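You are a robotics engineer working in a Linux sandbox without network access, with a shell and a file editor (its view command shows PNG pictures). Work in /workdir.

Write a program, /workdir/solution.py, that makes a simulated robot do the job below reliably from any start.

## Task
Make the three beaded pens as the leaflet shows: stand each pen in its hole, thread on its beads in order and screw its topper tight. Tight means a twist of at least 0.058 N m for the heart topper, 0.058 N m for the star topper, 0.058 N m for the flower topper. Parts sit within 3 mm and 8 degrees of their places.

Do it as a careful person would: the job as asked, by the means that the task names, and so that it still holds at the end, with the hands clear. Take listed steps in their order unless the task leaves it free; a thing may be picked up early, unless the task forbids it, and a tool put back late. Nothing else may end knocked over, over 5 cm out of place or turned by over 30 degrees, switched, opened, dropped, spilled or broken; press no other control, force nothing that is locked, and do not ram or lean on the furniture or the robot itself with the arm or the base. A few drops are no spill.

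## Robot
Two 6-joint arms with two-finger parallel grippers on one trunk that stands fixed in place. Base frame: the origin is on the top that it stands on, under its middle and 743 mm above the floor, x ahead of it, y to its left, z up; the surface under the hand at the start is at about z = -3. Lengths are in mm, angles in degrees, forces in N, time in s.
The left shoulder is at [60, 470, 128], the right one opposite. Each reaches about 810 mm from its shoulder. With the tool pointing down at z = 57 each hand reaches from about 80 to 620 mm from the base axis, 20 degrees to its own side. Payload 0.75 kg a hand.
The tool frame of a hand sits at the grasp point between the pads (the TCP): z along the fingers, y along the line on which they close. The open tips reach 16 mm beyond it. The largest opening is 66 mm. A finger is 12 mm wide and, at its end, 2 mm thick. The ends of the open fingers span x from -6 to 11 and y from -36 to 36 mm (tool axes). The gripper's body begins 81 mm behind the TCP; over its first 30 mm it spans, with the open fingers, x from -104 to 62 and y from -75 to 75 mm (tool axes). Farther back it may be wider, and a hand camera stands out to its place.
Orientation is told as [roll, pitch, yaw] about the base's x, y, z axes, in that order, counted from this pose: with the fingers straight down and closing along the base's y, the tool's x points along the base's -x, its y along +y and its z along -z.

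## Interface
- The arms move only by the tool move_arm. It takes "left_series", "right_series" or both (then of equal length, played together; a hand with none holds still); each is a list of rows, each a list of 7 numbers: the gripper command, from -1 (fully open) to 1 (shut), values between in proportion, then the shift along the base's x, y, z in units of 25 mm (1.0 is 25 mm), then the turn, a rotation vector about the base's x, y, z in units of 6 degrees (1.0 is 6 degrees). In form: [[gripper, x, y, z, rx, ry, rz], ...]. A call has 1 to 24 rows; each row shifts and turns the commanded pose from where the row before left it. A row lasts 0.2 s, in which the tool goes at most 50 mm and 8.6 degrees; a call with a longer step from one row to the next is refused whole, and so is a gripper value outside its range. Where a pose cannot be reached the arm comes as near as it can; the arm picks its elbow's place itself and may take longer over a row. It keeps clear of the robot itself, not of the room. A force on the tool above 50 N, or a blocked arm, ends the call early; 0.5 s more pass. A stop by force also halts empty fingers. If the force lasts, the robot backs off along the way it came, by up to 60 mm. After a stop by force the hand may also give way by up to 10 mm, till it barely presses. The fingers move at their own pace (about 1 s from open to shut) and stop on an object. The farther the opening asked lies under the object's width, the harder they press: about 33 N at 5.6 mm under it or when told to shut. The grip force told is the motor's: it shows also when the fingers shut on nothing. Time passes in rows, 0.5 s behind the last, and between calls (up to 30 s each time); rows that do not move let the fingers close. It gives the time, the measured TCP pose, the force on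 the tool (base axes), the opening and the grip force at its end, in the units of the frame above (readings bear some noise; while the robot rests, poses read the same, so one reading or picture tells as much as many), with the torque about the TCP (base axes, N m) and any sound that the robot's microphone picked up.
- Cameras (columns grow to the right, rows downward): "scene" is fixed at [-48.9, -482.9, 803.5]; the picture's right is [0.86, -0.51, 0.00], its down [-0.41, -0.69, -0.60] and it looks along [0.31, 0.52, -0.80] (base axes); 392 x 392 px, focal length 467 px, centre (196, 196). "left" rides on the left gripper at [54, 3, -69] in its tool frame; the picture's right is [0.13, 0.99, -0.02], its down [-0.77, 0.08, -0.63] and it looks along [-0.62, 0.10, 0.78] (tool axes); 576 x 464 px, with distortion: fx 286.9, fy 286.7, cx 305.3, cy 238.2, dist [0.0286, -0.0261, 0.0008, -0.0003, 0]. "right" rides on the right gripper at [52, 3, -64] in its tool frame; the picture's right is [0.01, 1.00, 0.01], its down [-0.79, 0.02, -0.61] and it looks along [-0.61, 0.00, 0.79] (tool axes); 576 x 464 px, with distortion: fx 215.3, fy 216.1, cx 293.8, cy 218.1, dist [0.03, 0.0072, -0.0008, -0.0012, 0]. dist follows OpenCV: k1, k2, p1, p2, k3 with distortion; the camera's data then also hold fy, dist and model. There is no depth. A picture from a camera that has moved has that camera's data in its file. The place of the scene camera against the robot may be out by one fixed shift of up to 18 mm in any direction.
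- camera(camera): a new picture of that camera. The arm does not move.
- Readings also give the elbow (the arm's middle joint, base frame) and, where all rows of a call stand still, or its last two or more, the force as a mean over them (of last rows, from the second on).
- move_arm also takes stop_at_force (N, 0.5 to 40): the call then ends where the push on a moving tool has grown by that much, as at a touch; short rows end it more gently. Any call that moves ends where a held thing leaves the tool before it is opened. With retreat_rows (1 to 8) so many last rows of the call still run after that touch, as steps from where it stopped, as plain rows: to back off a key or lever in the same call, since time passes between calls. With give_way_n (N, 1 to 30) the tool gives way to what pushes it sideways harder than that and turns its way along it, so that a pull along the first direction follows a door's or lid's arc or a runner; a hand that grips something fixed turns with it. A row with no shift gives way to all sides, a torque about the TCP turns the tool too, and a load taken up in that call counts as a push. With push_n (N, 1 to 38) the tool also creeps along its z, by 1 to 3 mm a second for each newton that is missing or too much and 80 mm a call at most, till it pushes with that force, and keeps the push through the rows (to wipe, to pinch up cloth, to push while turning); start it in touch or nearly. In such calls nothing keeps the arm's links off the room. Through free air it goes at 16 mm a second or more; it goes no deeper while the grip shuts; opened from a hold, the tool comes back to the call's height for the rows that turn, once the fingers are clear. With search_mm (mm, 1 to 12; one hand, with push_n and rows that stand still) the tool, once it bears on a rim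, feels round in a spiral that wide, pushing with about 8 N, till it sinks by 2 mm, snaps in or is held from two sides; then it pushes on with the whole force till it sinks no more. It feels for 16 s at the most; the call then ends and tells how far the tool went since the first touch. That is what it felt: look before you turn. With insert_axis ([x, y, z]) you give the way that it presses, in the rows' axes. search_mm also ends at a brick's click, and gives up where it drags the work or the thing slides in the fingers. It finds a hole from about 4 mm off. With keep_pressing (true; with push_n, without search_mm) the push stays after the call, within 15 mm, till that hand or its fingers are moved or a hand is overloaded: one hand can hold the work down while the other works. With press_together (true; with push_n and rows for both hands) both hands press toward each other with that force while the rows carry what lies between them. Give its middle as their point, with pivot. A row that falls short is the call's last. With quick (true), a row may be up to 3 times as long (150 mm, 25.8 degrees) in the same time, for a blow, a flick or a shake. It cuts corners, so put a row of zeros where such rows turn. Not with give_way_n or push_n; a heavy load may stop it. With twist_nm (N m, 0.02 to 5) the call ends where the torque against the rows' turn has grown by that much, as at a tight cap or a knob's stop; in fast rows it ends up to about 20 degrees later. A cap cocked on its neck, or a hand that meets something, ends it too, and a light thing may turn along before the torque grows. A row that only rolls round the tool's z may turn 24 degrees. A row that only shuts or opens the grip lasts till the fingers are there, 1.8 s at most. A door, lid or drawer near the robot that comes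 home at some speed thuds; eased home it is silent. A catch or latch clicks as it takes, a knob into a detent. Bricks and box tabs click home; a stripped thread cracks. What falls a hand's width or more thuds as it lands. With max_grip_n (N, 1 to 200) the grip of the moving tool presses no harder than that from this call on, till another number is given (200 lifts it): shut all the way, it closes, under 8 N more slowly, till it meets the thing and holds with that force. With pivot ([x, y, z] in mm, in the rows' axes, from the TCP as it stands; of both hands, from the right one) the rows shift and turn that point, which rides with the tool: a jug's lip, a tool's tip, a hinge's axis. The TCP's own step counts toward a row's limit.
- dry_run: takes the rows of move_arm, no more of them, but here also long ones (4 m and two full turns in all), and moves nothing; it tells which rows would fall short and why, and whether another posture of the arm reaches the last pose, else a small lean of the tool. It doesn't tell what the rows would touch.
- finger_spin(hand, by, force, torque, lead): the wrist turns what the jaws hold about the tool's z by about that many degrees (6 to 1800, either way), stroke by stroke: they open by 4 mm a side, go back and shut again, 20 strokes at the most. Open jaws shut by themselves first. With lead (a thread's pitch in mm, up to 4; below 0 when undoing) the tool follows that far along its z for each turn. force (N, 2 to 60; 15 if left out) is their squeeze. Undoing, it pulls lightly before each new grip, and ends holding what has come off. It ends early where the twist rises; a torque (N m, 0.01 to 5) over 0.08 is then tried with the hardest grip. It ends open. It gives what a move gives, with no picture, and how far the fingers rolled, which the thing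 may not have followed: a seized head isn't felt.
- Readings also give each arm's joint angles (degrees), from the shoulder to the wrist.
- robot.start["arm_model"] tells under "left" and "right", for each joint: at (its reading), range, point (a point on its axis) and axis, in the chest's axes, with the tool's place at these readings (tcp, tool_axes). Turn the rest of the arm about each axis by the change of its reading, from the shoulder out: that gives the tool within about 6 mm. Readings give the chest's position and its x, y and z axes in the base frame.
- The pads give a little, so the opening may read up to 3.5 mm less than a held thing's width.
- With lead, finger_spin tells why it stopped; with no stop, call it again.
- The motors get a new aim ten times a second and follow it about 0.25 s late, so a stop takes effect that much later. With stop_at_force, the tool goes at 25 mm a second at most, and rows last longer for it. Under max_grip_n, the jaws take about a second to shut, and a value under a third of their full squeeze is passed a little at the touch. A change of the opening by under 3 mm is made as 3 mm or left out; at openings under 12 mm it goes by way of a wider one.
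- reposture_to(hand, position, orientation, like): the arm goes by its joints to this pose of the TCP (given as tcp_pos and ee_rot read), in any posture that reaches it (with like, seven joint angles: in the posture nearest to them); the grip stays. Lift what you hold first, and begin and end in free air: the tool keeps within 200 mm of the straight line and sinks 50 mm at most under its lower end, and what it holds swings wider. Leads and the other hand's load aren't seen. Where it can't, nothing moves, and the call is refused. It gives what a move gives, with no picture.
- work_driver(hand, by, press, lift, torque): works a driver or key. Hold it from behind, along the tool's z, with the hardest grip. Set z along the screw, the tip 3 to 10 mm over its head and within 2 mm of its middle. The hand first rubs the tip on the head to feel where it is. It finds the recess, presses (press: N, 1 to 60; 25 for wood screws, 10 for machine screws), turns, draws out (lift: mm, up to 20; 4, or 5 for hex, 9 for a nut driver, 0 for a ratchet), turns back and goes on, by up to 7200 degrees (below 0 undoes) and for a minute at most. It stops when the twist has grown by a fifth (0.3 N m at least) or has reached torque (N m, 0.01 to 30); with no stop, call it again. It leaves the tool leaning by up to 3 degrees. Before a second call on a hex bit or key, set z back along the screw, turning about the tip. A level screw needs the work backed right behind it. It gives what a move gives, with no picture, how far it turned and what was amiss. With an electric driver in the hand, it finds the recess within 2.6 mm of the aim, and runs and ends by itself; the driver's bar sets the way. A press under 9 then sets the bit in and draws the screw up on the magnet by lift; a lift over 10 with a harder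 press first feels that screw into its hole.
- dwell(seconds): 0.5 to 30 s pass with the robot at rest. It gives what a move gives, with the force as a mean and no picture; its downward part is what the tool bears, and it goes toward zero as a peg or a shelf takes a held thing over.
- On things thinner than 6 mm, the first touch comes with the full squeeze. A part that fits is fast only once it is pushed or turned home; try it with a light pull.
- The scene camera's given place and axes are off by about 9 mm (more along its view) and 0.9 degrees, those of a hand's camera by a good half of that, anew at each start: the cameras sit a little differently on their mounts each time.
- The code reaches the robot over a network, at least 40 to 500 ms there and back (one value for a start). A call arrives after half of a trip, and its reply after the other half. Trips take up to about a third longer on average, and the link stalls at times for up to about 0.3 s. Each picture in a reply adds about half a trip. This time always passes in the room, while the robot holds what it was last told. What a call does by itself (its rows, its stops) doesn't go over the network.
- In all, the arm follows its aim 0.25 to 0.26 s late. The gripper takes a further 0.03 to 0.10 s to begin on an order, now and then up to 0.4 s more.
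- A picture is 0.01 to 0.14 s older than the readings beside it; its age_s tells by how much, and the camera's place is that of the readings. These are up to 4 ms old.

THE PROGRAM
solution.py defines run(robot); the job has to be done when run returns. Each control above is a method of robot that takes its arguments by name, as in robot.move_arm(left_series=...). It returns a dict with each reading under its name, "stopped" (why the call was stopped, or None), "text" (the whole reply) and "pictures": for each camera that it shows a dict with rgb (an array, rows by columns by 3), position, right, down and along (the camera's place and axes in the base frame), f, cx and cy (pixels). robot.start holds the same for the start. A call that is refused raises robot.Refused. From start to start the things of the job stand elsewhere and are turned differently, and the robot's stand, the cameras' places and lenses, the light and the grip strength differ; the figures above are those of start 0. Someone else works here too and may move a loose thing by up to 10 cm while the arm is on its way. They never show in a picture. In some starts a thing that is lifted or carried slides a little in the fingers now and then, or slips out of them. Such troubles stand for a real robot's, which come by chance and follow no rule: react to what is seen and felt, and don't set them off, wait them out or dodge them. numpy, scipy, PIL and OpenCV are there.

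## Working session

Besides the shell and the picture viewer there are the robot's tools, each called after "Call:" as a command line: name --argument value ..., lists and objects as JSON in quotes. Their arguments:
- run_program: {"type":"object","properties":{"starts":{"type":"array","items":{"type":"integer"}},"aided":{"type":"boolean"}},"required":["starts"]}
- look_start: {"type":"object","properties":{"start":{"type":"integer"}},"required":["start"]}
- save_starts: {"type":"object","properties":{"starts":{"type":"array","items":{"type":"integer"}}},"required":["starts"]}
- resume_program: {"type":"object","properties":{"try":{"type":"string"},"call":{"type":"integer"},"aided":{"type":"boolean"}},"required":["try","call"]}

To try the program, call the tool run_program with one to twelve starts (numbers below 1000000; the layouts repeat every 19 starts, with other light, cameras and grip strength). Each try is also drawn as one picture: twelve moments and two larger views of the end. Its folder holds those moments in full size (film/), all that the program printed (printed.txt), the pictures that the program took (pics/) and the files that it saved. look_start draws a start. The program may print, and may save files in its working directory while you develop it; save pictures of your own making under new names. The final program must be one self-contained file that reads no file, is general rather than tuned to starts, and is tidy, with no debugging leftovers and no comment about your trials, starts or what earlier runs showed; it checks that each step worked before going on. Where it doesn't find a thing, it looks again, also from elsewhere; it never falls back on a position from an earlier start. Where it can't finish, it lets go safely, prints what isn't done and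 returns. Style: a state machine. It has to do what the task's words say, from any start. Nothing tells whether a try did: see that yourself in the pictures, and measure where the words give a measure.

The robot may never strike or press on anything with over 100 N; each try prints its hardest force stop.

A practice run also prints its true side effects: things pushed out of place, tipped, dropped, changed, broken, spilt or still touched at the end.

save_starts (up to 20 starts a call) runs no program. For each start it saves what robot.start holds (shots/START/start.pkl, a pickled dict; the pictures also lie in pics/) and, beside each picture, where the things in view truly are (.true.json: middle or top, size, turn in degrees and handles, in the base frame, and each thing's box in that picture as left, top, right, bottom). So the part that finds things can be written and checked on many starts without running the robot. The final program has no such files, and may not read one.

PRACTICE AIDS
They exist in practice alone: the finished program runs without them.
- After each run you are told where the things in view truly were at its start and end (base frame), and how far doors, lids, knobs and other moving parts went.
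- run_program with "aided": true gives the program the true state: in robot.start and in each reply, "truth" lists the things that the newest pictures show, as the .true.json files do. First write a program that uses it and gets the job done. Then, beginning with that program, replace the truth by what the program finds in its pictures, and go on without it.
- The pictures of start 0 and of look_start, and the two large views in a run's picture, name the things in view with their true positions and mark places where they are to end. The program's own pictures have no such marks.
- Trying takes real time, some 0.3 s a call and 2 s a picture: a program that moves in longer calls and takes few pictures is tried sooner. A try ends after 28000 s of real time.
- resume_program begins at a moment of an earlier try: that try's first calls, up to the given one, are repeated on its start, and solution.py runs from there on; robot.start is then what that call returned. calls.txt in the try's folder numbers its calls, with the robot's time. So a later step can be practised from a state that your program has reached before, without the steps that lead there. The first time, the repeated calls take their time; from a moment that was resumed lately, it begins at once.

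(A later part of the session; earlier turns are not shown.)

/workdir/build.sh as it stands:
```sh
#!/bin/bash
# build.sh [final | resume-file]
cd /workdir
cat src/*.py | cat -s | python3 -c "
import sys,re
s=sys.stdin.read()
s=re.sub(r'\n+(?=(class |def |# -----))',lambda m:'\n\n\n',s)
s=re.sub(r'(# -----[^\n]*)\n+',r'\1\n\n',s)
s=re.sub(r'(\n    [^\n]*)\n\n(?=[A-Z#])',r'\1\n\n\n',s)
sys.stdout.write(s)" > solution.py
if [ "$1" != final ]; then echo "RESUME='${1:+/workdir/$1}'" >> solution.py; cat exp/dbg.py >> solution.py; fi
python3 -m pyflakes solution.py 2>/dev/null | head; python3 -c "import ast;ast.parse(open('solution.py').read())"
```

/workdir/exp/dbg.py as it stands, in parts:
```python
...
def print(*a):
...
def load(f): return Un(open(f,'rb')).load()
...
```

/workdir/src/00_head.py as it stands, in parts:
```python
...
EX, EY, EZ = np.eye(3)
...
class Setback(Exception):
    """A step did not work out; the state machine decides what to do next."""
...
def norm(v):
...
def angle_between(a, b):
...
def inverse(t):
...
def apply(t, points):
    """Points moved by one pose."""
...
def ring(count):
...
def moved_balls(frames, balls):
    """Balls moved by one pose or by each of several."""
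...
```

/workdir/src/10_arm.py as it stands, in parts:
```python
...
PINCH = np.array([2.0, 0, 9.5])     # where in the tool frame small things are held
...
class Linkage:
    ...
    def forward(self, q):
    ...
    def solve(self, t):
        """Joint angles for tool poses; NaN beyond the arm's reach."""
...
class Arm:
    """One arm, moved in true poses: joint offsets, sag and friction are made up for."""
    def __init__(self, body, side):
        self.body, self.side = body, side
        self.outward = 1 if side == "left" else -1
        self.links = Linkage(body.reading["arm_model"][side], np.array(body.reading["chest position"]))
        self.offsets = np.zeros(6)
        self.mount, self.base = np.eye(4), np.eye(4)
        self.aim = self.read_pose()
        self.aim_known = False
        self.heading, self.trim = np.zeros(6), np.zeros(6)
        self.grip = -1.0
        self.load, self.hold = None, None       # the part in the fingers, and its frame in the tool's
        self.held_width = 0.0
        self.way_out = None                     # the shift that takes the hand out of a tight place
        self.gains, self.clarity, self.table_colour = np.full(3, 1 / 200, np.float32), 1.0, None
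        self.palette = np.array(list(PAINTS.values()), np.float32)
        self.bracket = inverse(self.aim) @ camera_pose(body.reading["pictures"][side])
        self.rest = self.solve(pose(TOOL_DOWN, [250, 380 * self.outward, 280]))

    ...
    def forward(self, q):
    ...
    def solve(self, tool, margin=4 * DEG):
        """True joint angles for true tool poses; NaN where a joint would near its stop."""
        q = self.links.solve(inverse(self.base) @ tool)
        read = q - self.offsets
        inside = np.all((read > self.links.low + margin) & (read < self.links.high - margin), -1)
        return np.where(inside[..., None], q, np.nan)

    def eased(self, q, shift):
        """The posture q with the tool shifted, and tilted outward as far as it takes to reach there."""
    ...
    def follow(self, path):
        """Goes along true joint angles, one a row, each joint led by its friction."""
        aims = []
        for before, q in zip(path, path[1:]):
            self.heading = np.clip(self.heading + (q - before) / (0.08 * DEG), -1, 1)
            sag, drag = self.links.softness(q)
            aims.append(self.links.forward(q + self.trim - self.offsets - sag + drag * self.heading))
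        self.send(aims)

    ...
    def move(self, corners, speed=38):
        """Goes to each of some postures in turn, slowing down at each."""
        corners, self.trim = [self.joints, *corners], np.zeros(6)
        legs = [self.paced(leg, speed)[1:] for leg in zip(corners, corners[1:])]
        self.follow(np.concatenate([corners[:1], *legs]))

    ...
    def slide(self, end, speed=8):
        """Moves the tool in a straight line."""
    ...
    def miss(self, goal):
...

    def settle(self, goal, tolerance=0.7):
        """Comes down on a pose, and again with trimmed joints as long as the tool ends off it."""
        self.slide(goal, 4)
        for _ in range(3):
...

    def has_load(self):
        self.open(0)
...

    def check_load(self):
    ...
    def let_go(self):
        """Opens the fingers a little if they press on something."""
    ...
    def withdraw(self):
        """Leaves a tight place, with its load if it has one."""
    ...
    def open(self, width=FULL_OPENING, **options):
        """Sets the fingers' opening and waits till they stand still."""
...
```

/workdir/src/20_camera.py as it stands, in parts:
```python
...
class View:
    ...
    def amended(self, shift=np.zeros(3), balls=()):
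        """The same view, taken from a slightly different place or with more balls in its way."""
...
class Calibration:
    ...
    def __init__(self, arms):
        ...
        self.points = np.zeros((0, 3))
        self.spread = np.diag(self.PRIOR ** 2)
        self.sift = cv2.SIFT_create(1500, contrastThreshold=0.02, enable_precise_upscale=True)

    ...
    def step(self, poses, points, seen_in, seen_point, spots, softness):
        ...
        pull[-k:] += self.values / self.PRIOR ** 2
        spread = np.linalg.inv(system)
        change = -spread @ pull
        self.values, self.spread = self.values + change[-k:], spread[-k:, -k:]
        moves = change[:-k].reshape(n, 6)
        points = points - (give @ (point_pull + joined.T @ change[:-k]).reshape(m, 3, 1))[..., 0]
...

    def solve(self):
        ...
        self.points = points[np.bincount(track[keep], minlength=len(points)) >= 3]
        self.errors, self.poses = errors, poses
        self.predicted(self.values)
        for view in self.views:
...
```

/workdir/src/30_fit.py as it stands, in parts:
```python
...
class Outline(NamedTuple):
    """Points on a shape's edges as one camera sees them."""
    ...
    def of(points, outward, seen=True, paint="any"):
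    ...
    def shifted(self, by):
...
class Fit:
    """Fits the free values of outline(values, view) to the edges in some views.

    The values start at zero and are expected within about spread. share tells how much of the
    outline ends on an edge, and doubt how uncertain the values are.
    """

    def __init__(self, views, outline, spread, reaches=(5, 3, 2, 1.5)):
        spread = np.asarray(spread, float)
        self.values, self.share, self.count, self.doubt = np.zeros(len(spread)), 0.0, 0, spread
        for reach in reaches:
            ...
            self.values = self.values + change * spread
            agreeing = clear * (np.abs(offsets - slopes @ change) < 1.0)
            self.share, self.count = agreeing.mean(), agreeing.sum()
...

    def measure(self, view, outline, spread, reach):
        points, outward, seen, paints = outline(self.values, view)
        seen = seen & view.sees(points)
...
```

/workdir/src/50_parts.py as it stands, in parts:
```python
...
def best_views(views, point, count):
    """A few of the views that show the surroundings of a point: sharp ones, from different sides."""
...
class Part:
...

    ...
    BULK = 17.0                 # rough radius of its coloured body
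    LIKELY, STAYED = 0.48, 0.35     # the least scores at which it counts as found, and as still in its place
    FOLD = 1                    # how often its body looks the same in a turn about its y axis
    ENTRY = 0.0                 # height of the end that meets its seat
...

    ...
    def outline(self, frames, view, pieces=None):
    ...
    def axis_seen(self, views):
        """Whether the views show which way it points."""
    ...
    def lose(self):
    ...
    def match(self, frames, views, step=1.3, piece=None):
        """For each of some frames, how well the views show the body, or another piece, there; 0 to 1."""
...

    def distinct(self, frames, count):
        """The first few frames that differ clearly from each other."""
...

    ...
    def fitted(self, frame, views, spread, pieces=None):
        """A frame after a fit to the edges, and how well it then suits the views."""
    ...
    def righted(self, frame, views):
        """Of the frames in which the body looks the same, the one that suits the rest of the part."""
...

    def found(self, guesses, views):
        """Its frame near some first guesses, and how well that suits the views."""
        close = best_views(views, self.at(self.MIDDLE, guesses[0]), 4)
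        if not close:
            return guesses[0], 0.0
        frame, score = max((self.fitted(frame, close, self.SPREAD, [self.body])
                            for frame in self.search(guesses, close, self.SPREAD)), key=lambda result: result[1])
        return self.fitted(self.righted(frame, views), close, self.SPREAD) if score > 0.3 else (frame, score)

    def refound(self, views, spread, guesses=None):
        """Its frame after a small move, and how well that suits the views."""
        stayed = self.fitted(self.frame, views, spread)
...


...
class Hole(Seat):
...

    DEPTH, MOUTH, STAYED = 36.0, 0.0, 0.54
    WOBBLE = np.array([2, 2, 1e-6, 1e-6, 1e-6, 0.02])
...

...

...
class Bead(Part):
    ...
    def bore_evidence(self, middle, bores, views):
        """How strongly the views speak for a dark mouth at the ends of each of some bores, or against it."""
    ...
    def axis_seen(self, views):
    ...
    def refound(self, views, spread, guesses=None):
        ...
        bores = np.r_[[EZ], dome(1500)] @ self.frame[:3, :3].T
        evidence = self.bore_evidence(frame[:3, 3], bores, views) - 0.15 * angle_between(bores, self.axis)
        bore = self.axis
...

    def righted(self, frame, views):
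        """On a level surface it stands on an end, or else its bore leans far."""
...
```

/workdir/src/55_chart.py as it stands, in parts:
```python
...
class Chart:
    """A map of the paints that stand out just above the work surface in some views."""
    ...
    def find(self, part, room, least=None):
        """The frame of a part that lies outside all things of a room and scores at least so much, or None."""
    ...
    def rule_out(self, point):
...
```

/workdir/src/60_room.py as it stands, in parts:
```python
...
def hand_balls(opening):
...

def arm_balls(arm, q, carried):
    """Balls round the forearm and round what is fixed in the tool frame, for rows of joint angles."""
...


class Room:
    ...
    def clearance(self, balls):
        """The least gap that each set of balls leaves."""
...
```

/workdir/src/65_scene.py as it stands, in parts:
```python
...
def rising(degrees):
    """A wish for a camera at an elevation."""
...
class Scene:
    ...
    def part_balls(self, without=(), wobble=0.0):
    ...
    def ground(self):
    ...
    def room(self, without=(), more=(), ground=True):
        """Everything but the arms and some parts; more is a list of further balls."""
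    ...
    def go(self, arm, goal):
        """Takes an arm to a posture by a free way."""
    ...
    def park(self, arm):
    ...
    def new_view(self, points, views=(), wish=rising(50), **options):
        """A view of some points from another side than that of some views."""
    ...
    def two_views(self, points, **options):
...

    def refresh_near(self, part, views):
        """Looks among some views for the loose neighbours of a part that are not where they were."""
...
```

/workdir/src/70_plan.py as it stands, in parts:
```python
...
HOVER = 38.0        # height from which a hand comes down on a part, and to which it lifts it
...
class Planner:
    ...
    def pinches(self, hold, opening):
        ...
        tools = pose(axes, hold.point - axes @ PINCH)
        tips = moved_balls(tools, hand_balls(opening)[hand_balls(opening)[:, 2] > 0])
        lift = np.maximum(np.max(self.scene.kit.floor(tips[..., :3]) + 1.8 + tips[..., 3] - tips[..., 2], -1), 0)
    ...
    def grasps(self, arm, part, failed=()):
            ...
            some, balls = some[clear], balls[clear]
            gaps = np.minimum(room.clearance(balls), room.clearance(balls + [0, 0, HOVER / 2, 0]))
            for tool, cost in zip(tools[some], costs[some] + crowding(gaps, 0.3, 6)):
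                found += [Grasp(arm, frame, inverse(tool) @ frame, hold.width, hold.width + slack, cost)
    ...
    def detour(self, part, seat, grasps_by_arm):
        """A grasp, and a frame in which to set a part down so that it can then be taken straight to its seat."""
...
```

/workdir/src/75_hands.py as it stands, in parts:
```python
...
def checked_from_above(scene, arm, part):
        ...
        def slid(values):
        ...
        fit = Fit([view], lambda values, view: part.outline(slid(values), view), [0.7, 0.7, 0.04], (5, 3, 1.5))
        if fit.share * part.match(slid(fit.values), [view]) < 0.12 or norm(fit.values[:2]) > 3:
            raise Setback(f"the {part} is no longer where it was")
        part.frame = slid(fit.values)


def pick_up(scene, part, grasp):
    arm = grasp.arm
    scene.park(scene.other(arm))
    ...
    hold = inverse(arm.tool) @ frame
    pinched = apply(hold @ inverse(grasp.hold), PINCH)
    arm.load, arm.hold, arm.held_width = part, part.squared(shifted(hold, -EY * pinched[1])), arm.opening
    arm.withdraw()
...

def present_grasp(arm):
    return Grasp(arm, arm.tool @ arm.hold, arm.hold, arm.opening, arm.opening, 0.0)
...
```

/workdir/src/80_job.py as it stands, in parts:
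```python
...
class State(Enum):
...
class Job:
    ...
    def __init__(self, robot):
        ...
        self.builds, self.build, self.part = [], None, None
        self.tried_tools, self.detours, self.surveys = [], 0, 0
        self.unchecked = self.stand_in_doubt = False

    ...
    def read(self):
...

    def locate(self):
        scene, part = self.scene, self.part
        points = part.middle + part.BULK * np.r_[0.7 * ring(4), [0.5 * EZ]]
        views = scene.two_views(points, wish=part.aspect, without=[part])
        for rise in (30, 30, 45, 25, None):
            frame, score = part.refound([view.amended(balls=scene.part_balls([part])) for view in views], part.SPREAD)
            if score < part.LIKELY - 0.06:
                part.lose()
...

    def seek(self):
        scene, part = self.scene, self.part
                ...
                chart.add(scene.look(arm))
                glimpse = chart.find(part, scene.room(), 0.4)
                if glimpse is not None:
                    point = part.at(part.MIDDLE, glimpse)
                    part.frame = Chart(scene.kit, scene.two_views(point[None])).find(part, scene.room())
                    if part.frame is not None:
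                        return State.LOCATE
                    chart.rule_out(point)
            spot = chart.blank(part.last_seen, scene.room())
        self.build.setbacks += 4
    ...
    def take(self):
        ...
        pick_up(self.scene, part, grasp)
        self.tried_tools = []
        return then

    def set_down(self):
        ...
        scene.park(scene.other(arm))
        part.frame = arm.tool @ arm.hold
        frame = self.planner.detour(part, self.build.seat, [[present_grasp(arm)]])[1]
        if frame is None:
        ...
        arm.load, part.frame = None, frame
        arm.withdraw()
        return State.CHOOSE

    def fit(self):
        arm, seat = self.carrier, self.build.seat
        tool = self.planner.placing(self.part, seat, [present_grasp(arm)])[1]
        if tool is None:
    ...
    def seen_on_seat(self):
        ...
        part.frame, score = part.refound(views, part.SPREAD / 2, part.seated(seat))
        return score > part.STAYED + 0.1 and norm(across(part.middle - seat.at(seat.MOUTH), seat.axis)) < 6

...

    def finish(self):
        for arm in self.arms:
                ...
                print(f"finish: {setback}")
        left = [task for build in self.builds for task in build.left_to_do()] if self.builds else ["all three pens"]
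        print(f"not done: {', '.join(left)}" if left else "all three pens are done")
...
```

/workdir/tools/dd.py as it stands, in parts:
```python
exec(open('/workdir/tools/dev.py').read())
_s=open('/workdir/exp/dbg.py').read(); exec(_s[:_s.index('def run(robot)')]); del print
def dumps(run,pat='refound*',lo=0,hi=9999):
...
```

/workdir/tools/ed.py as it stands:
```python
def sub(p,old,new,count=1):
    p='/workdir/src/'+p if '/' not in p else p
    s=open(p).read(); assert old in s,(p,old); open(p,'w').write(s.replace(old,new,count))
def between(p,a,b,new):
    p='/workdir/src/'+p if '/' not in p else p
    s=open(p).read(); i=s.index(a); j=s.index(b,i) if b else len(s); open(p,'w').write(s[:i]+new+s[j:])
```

```bash
cd /workdir && cat > tmp/e.py <<'E'
exec(open('/workdir/tools/ed.py').read())
# settle without trim
between('10_arm.py','    def settle(','    def has_load','''    def settle(self, goal, tolerance=0.8):
        """Comes down on a pose, and anew while the tool ends off it unless it is held up. Its height counts half."""
        self.slide(goal, 4)
        for _ in range(5):
            if norm((self.tool - goal)[:3, 3] * [1, 1, 0.5]) < tolerance or self.miss(goal) > 5:
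                return
            self.slide(self.forward(self.eased(self.solve(goal, 0), 13 * EZ)))
            self.slide(goal, 4)

''')
sub('10_arm.py','self.heading, self.trim = np.zeros(6), np.zeros(6)','self.heading = np.zeros(6)              # the way that each joint went last')
sub('10_arm.py','q + self.trim - self.offsets','q - self.offsets')
sub('10_arm.py','corners, self.trim = [self.joints, *corners], np.zeros(6)','corners = [self.joints, *corners]')
sub('/workdir/exp/dbg.py','a.trim,','np.zeros(6),')
# thresholds
sub('50_parts.py','    LIKELY, STAYED = 0.48, 0.35     # the least scores at which it counts as found, and as still in its place\n',
 '''    LIKELY, POSSIBLE = 0.48, 0.43   # the least scores at which it counts as found: by its outline, and with more to go by
    STAYED = 0.35               # the least score at which it counts as still in the fingers or in the stand
''')
sub('50_parts.py','36.0, 0.0, 0.54','36.0, 0.0, 0.48')
sub('50_parts.py','- 0.15 * angle_between(bores, self.axis)','- 0.5 * angle_between(bores, self.axis)')
sub('50_parts.py','''    def refound(self, views, spread, guesses=None):
        """Its bore is''','''    def found(self, guesses, views):
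        frame, score = super().found(guesses, views)
        evidence = self.bore_evidence(frame[:3, 3], frame[None, :3, 2], best_views(views, frame[:3, 3], 8))[0]
        return frame, score + 0.2 * np.clip(evidence, 0, 1) - 0.06

    def refound(self, views, spread, guesses=None):
        """Its bore is''')
# examine
sub('65_scene.py','    def refresh_near(','''    def examine(self, part, views=None):
        """Looks closely at a loose part and refits it. Tells whether it is there."""
        points = part.middle + part.BULK * np.r_[0.7 * ring(4), [0.5 * EZ]]
        views = views or self.two_views(points, wish=part.aspect, without=[part])
        for rise in (30, 30, 45, 25, None):
            frame, score = part.refound([view.amended(balls=self.part_balls([part])) for view in views], part.SPREAD)
            if score < part.POSSIBLE:
                return False
            part.frame = part.fitted(part.righted(frame, views), views, part.SPREAD)[0]
            if part.axis_seen(views) or not rise and score > part.LIKELY:
                self.refresh_near(part, views)
                return True
            if rise:
                views.append(self.new_view(points, views, rising(rise), without=[part]))
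        return False

    def refresh_near(''')
between('80_job.py','    def locate(self):','    def seek(','''    def locate(self):
        if not self.scene.examine(self.part):
            self.part.lose()
            raise Setback(f"the {self.part} is no longer where it was")
        return State.TAKE

''')
sub('80_job.py','''                glimpse = chart.find(part, scene.room(), 0.4)
''','''                glimpse = chart.find(part, scene.room(), part.STAYED)
''')
sub('80_job.py','''                    part.frame = Chart(scene.kit, scene.two_views(point[None])).find(part, scene.room())
                    if part.frame is not None:
                        return State.LOCATE
                    chart.rule_out(point)
''','''                    views = scene.two_views(point[None])
                    part.frame = Chart(scene.kit, views).find(part, scene.room(), part.POSSIBLE)
                    if part.frame is not None and scene.examine(part, views):
                        return State.TAKE
                    part.frame = None
                    chart.rule_out(point)
''')
sub('80_job.py','score > part.STAYED + 0.1 and','score > part.POSSIBLE and')
# closed fingers
sub('70_plan.py','''            gaps = np.minimum(room.clearance(balls), room.clearance(balls + [0, 0, HOVER / 2, 0]))
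''','''            closing = moved_balls(tools[some], np.concatenate([tip_balls(hold.width + gap) for gap in range(-2, slack, 4)]))
            gaps = np.min([room.clearance(each) for each in (balls, balls + [0, 0, HOVER / 2, 0], closing)], 0)
''')
sub('70_plan.py','hand_balls(opening)[hand_balls(opening)[:, 2] > 0]','tip_balls(opening)')
sub('60_room.py','def arm_balls(','''def tip_balls(opening):
    hand = hand_balls(opening)
    return hand[hand[:, 2] > 0]


def arm_balls(''')
# gloss, test lift, put down
sub('75_hands.py','''        if fit.share * part.match(slid(fit.values), [view]) < 0.12 or norm(fit.values[:2]) > 3:
            raise Setback(f"the {part} is no longer where it was")
        part.frame = slid(fit.values)
''','''        frame = slid(fit.values)
        if norm(fit.values[:2]) > 3 or fit.share * part.match(frame, [view]) < 0.12 and part.traced(frame, view) < 0.65:
            raise Setback(f"the {part} is no longer where it was")
        part.frame = frame
''')
sub('50_parts.py','    def distinct(','''    def traced(self, frame, view):
        """How much of the body's outline a view shows in any colour, for gloss may pale its paint."""
        edges = self.outline(frame, view, [self.body])
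        return Fit([view], lambda *_: Outline.of(*edges[:3]), [1], [1.5]).share

    def distinct(''')
sub('75_hands.py','''    arm.load, arm.hold, arm.held_width = part,''','''    arm.slide(shifted(tool, 14 * EZ), 4)
    if arm.miss(tool) < 8:
        arm.slide(arm.tool)
        raise Setback(f"the {part} does not come free")
    arm.load, arm.hold, arm.held_width = part,''')
sub('75_hands.py','''    pinched = apply(hold @ inverse(grasp.hold), PINCH)
''','''    pinched, width = apply(hold @ inverse(grasp.hold), PINCH), arm.opening
''')
sub('75_hands.py','-EY * pinched[1])), arm.opening','-EY * pinched[1])), width')
sub('75_hands.py','def present_grasp','''def put_down(scene, arm, frame):
    tool = frame @ inverse(arm.hold)
    tool = shifted(tool, EZ * max(0.5 - scene.ground().clearance(moved_balls(tool, hand_balls(arm.opening))), 0))
    scene.go(arm, arm.solve(shifted(tool, HOVER * EZ)))
    arm.way_out = HOVER * EZ
    arm.slide(tool, 4)
    arm.check_load()
    arm.load.frame, arm.load = frame, None
    arm.withdraw()


def present_grasp''')
between('80_job.py','        part.frame = arm.tool @ arm.hold\n        frame = self.planner.detour','    def fit(self)','''        part.frame = self.taken_with @ arm.hold
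        frame = self.planner.detour(part, self.build.seat, [[present_grasp(arm)]])[1]
        put_down(scene, arm, part.frame if frame is None else frame)
        return State.CHOOSE

''')
sub('80_job.py','''        self.tried_tools = []
        return then''','''        self.tried_tools, self.taken_with = [], grasp.tool
        return then''')
sub('80_job.py','        self.tried_tools, self.detours, self.surveys = [], 0, 0\n','''        self.tried_tools, self.taken_with = [], None    # the tool's poses in failed grasps and in the last good one
        self.detours = self.surveys = 0
''')
sub('80_job.py','''                arm.withdraw()
                arm.let_go()
                if self.scene:
                    self.scene.park(arm)
''','''                arm.withdraw()
                if arm.load:
                    put_down(self.scene, arm, self.taken_with @ arm.hold)
                if self.scene:
                    self.scene.park(arm)
''')
sub('20_camera.py','        self.spread = np.diag(self.PRIOR ** 2)\n','')
sub('20_camera.py','''        spread = np.linalg.inv(system)
        change = -spread @ pull
        self.values, self.spread = self.values + change[-k:], spread[-k:, -k:]
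''','''        change = -np.linalg.solve(system, pull)
        self.values = self.values + change[-k:]
''')
sub('20_camera.py','        self.errors, self.poses = errors, poses\n','')
sub('30_fit.py','''share tells how much of the
    outline ends on an edge, and doubt how uncertain the values are.''','''share tells how much of the
    outline ends on an edge.''')
sub('30_fit.py','self.values, self.share, self.count, self.doubt = np.zeros(len(spread)), 0.0, 0, spread','self.values, self.share = np.zeros(len(spread)), 0.0')
between('30_fit.py','            agreeing = clear','\n    def measure','''            self.share = np.mean(clear * (np.abs(offsets - slopes @ change) < 1.0))
''')
E
python3 tmp/e.py && ./build.sh && cat tools/par.sh tools/t_find.py tools/t_false.py tools/t_plan.py | cut -c1-260
```

```text
#!/bin/bash
# par.sh script : runs it on all 19 layouts in two processes
cd /workdir; export OMP_NUM_THREADS=1 OPENBLAS_NUM_THREADS=1
(python3 $1 tmp/m.png 0 1 2 3 4 5 6 7 8 9 > tmp/p1.txt 2>&1 & python3 $1 tmp/m2.png 10 11 12 13 14 15 16 17 18 > tmp/p2.txt 2>&1; wait); cat tmp/p1.txt tmp/p2.txt
exec(open('/workdir/tools/dev.py').read())
ims=[]
for k in map(int,sys.argv[2:]):
    arms,V,kit,P,T=survey(k); t0=time.time()
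    lf=Leaflet(P,kit); rec=lf.read(V); B=clutter(kit,V)
    ch=Chart(kit,V); t1=time.time(); out=[]; parts=[]
    for part in [Pen(c,kit.scale) for c in PEN_COLOURS]+[Bead(c,kit.scale) for c in BEAD_COLOURS]+[Topper(c,kit.scale) for c in TOPPER_COLOURS]:
        ch.log=[]; part.frame=ch.find(part,Room(kit.table,[lf.box(),kit.board_box(),kit.stand_box()],[TRUNK_BALLS,B]+[p.balls() for p in parts]))
        part.frame is not None and ch.log.append(part.fitted(part.frame,best_views(V,part.middle,4),part.SPREAD)[1])
        tr=[t for t in T if t['name']==str(part)]; ok=False
        if part.frame is not None:
            parts.append(part); c=part.at({'Pen':71.25,'Bead':0,'Topper':17}[type(part).__name__]); t=min(tr,key=lambda t:norm(c-t['centre']))
            ok=norm(c-t['centre'])<5 and (isinstance(part,Bead) or t['tilt']<20 or abs((np.degrees(np.arctan2(part.axis[1],part.axis[0]))+(270 if isinstance(part,Pen) else 90)-t['yaw']+180)%360-180)<8)
        else: t=tr[0]; part.frame=pose()
        o='%s%s %s'%(part.colour[:2],type(part).__name__[0],','.join('%.0f'%(100*g) for g in ch.log))
        if not ok:
            o='**'+o
            for v in best_views(V,t['centre'],4): ims.append(label(draw(v,part.outline(part.frame,v),*((200,1) if isinstance(part,Pen) else (66.7,3)),centre=t['centre']),'%d %s'%(k,part)))
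        if not ok or ch.log[0]<part.LIKELY+.12: out.append(o)
    pickle.dump({'parts':[(type(p).__name__,p.colour,p.frame) for p in parts],'clutter':B,'recipe':rec},open('/workdir/tmp/parts_%d.pkl'%k,'wb'))
    print(k,'%.0fs %.0fs'%(t1-t0,time.time()-t1),rec and '|'.join(''.join(c[:2] for c in r) for r in rec),' '.join(out),flush=True)
if ims: sheet(ims[:54],8,sys.argv[1],0.85)
exec(open('/workdir/tools/dev.py').read())
for k in map(int,sys.argv[2:]):
    sc,rec,V,T=scene_of(k); ch=Chart(sc.kit,V); room=sc.room(); o=[]; lo={}
    for part in {str(p):p for p in sc.parts}.values():
        n=type(part).__name__; lo[n]=min(lo.get(n,1),round(part.fitted(part.frame,best_views(V,part.middle,4),part.SPREAD)[1],2))
        sp=ch.peaks(part); best=0
        for spot in sp[room.free(sp+9*EZ)>3][:6]:
            f,s=part.found(part.resting(spot),V)
            if room.free(part.at(part.MIDDLE,f))>3: best=max(best,s)
        if best>.38: o.append('%s %.2f'%(part,best))
    print(k,lo,o,flush=True)
exec(open('/workdir/tools/dev.py').read())
for k in map(int,sys.argv[2:]):
    sc,rec,V,T=scene_of(k); pl=Planner(sc); out=[]; t0=time.time(); used=[]
    def get(kind,c):
        p=[p for p in sc.parts if isinstance(p,kind) and p.colour==c and p not in used][0]; used.append(p); return p
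    pens=[get(Pen,r[0]) for r in rec]
    for lev in range(5):
        for h in ((2,1,0) if lev==0 else (0,1,2)):
            pen=pens[h]; part=pen if lev==0 else get(Bead if lev<4 else Topper,rec[h][lev]); seat=Hole(sc.kit,h) if lev==0 else pen
            g,c=pl.direct(part,seat)
            o='%s%.1f'%(g.arm.side[0] if g else '**',c)
            if lev<4: o=''
            if c>6:
                t1=time.time();g,f=pl.detour(part,seat,[pl.grasps(a,part) for a in sc.arms]); o+='[%s %.0fs]'%(g and '%s %.1f %s'%(g.arm.side,g.cost,f[:3,3].round()),time.time()-t1)
            if 0: o+='(%s h%d at %s ax %s)'%(part,h,part.middle.round(),part.axis.round(1))
            out.append(o); part.fitted_in=seat
            if lev==0: pen.put(shifted(seat.frame,-36*EZ*pen.scale))
            elif lev<4: pen.beads.append(part); pen.put(pen.frame)
            else:
                part.frame=pen.riding(138)
                try:
                    tu,tl=pl.screwing(pen,part); q=sc.other(tu).solve(tl); out.append('<%s p%.0f %s t%.1f>'%(tu.side[0],90+elevation(tl[:3,2])/DEG,(q[3:]/DEG).round().astype(int),90+elevation(tu.forward(pl.over(tu,part))[:3,2])/DEG))
                except Setback as e: out.append('**SCREW')
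    print(k,'%.0fs'%(time.time()-t0),' '.join(out),flush=True)
```

```bash
cd /workdir && cat > tmp/e.py <<'E'
exec(open('/workdir/tools/ed.py').read())
sub('75_hands.py','''        arm.slide(arm.tool)
        raise Setback(f"the {part} does not come free")''','''        arm.slide(tool, 4)
        raise Setback(f"the {part} does not come free")''')
between('80_job.py','    def finish(self)','        left = [task','''    def put_back(self, arm):
        if arm.load:
            put_down(self.scene, arm, self.taken_with @ arm.hold)

    def finish(self):
        steps = [Arm.withdraw, self.put_back, Arm.let_go, self.scene.park] if self.scene else []
        for step, arm in itertools.product(steps, self.arms):
            try:
                step(arm)
            except Setback as setback:
                print(f"finish: {setback}")
''')
E
python3 tmp/e.py && ./build.sh && timeout 570 tools/par.sh tools/t_find.py | cut -c1-150
```

```text
0 2s 4s piwhrepire|publwhpuye|teyetewhor 
1 2s 5s piwhrepire|publwhpuye|teyetewhor 
2 1s 4s piwhrepire|teblwhteye|puyepuwhor 
3 1s 5s piwhrepire|publwhpuye|teyetewhor 
4 2s 5s piwhrepire|teblwhteye|puyepuwhor whB 69
5 2s 5s piwhrepire|publwhpuye|teyetewhor 
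6 2s 5s piwhrepire|teblwhteye|puyepuwhor 
7 2s 5s piwhrepire|teblwhteye|puyepuwhor 
8 2s 5s piwhrepire|teblwhteye|puyepuwhor whB 71
9 2s 5s piwhrepire|teblwhteye|puyepuwhor 
10 2s 6s piwhrepire|teblwhteye|puyepuwhor whB 72
11 2s 5s piwhrepire|publwhpuye|teyetewhor 
12 1s 5s piwhrepire|publwhpuye|teyetewhor 
13 2s 5s piwhrepire|publwhpuye|teyetewhor 
14 1s 5s piwhrepire|teblwhteye|puyepuwhor 
15 1s 5s piwhrepire|teblwhteye|puyepuwhor 
16 2s 5s piwhrepire|teblwhteye|puyepuwhor 
17 2s 5s piwhrepire|teblwhteye|puyepuwhor 
18 2s 5s piwhrepire|publwhpuye|teyetewhor 
```

```bash
cd /workdir && timeout 570 tools/par.sh tools/t_plan.py | sed 's/<[^>]*>//g; s/  */ /g' | cut -c1-200
```

```text
0 6s r3.1 l2.9 r2.8 
1 14s l2.9 **inf[right 3.3 [ 159. -141. 3.] 3s] r8.0[right 3.2 [ 144. -117. 3.] 6s] 
2 9s r3.2 r4.4 r2.9 
3 31s l2.8 l4.0 **inf[left 3.3 [ 87. -88. 4.] 25s] 
4 8s l4.0 l3.2 r1.6 
5 13s l13.9[left 3.2 [120. 125. -3.] 7s] l2.6 r2.8 
6 5s r2.6 l2.9 r2.7 
7 12s l3.0 **inf[right 3.2 [ 122. -123. 5.] 6s] r1.1 
8 5s r2.8 l2.9 r3.3 
9 6s r2.7 l2.8 r4.9 
10 6s r9.1[right 4.3 [199. 187. -1.] 2s] l3.3 r2.9 
11 19s r3.4 r3.0 r6.9[left 3.3 [ 162. -137. 1.] 14s] 
12 5s l3.9 l3.7 r3.6 
13 18s r2.8 r3.2 **inf[right 3.5 [ 164. -191. 1.] 12s] 
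14 7s r2.8 l3.1 r3.6 
15 9s r3.5 r3.4 r3.1 
16 12s l4.1 l7.8[left 3.9 [122. -92. -0.] 6s] r2.4 
17 10s r4.9 l8.2[left 2.5 [ 126. -113. -4.] 3s] r2.4 
18 6s r2.4 l3.0 r4.2 
```

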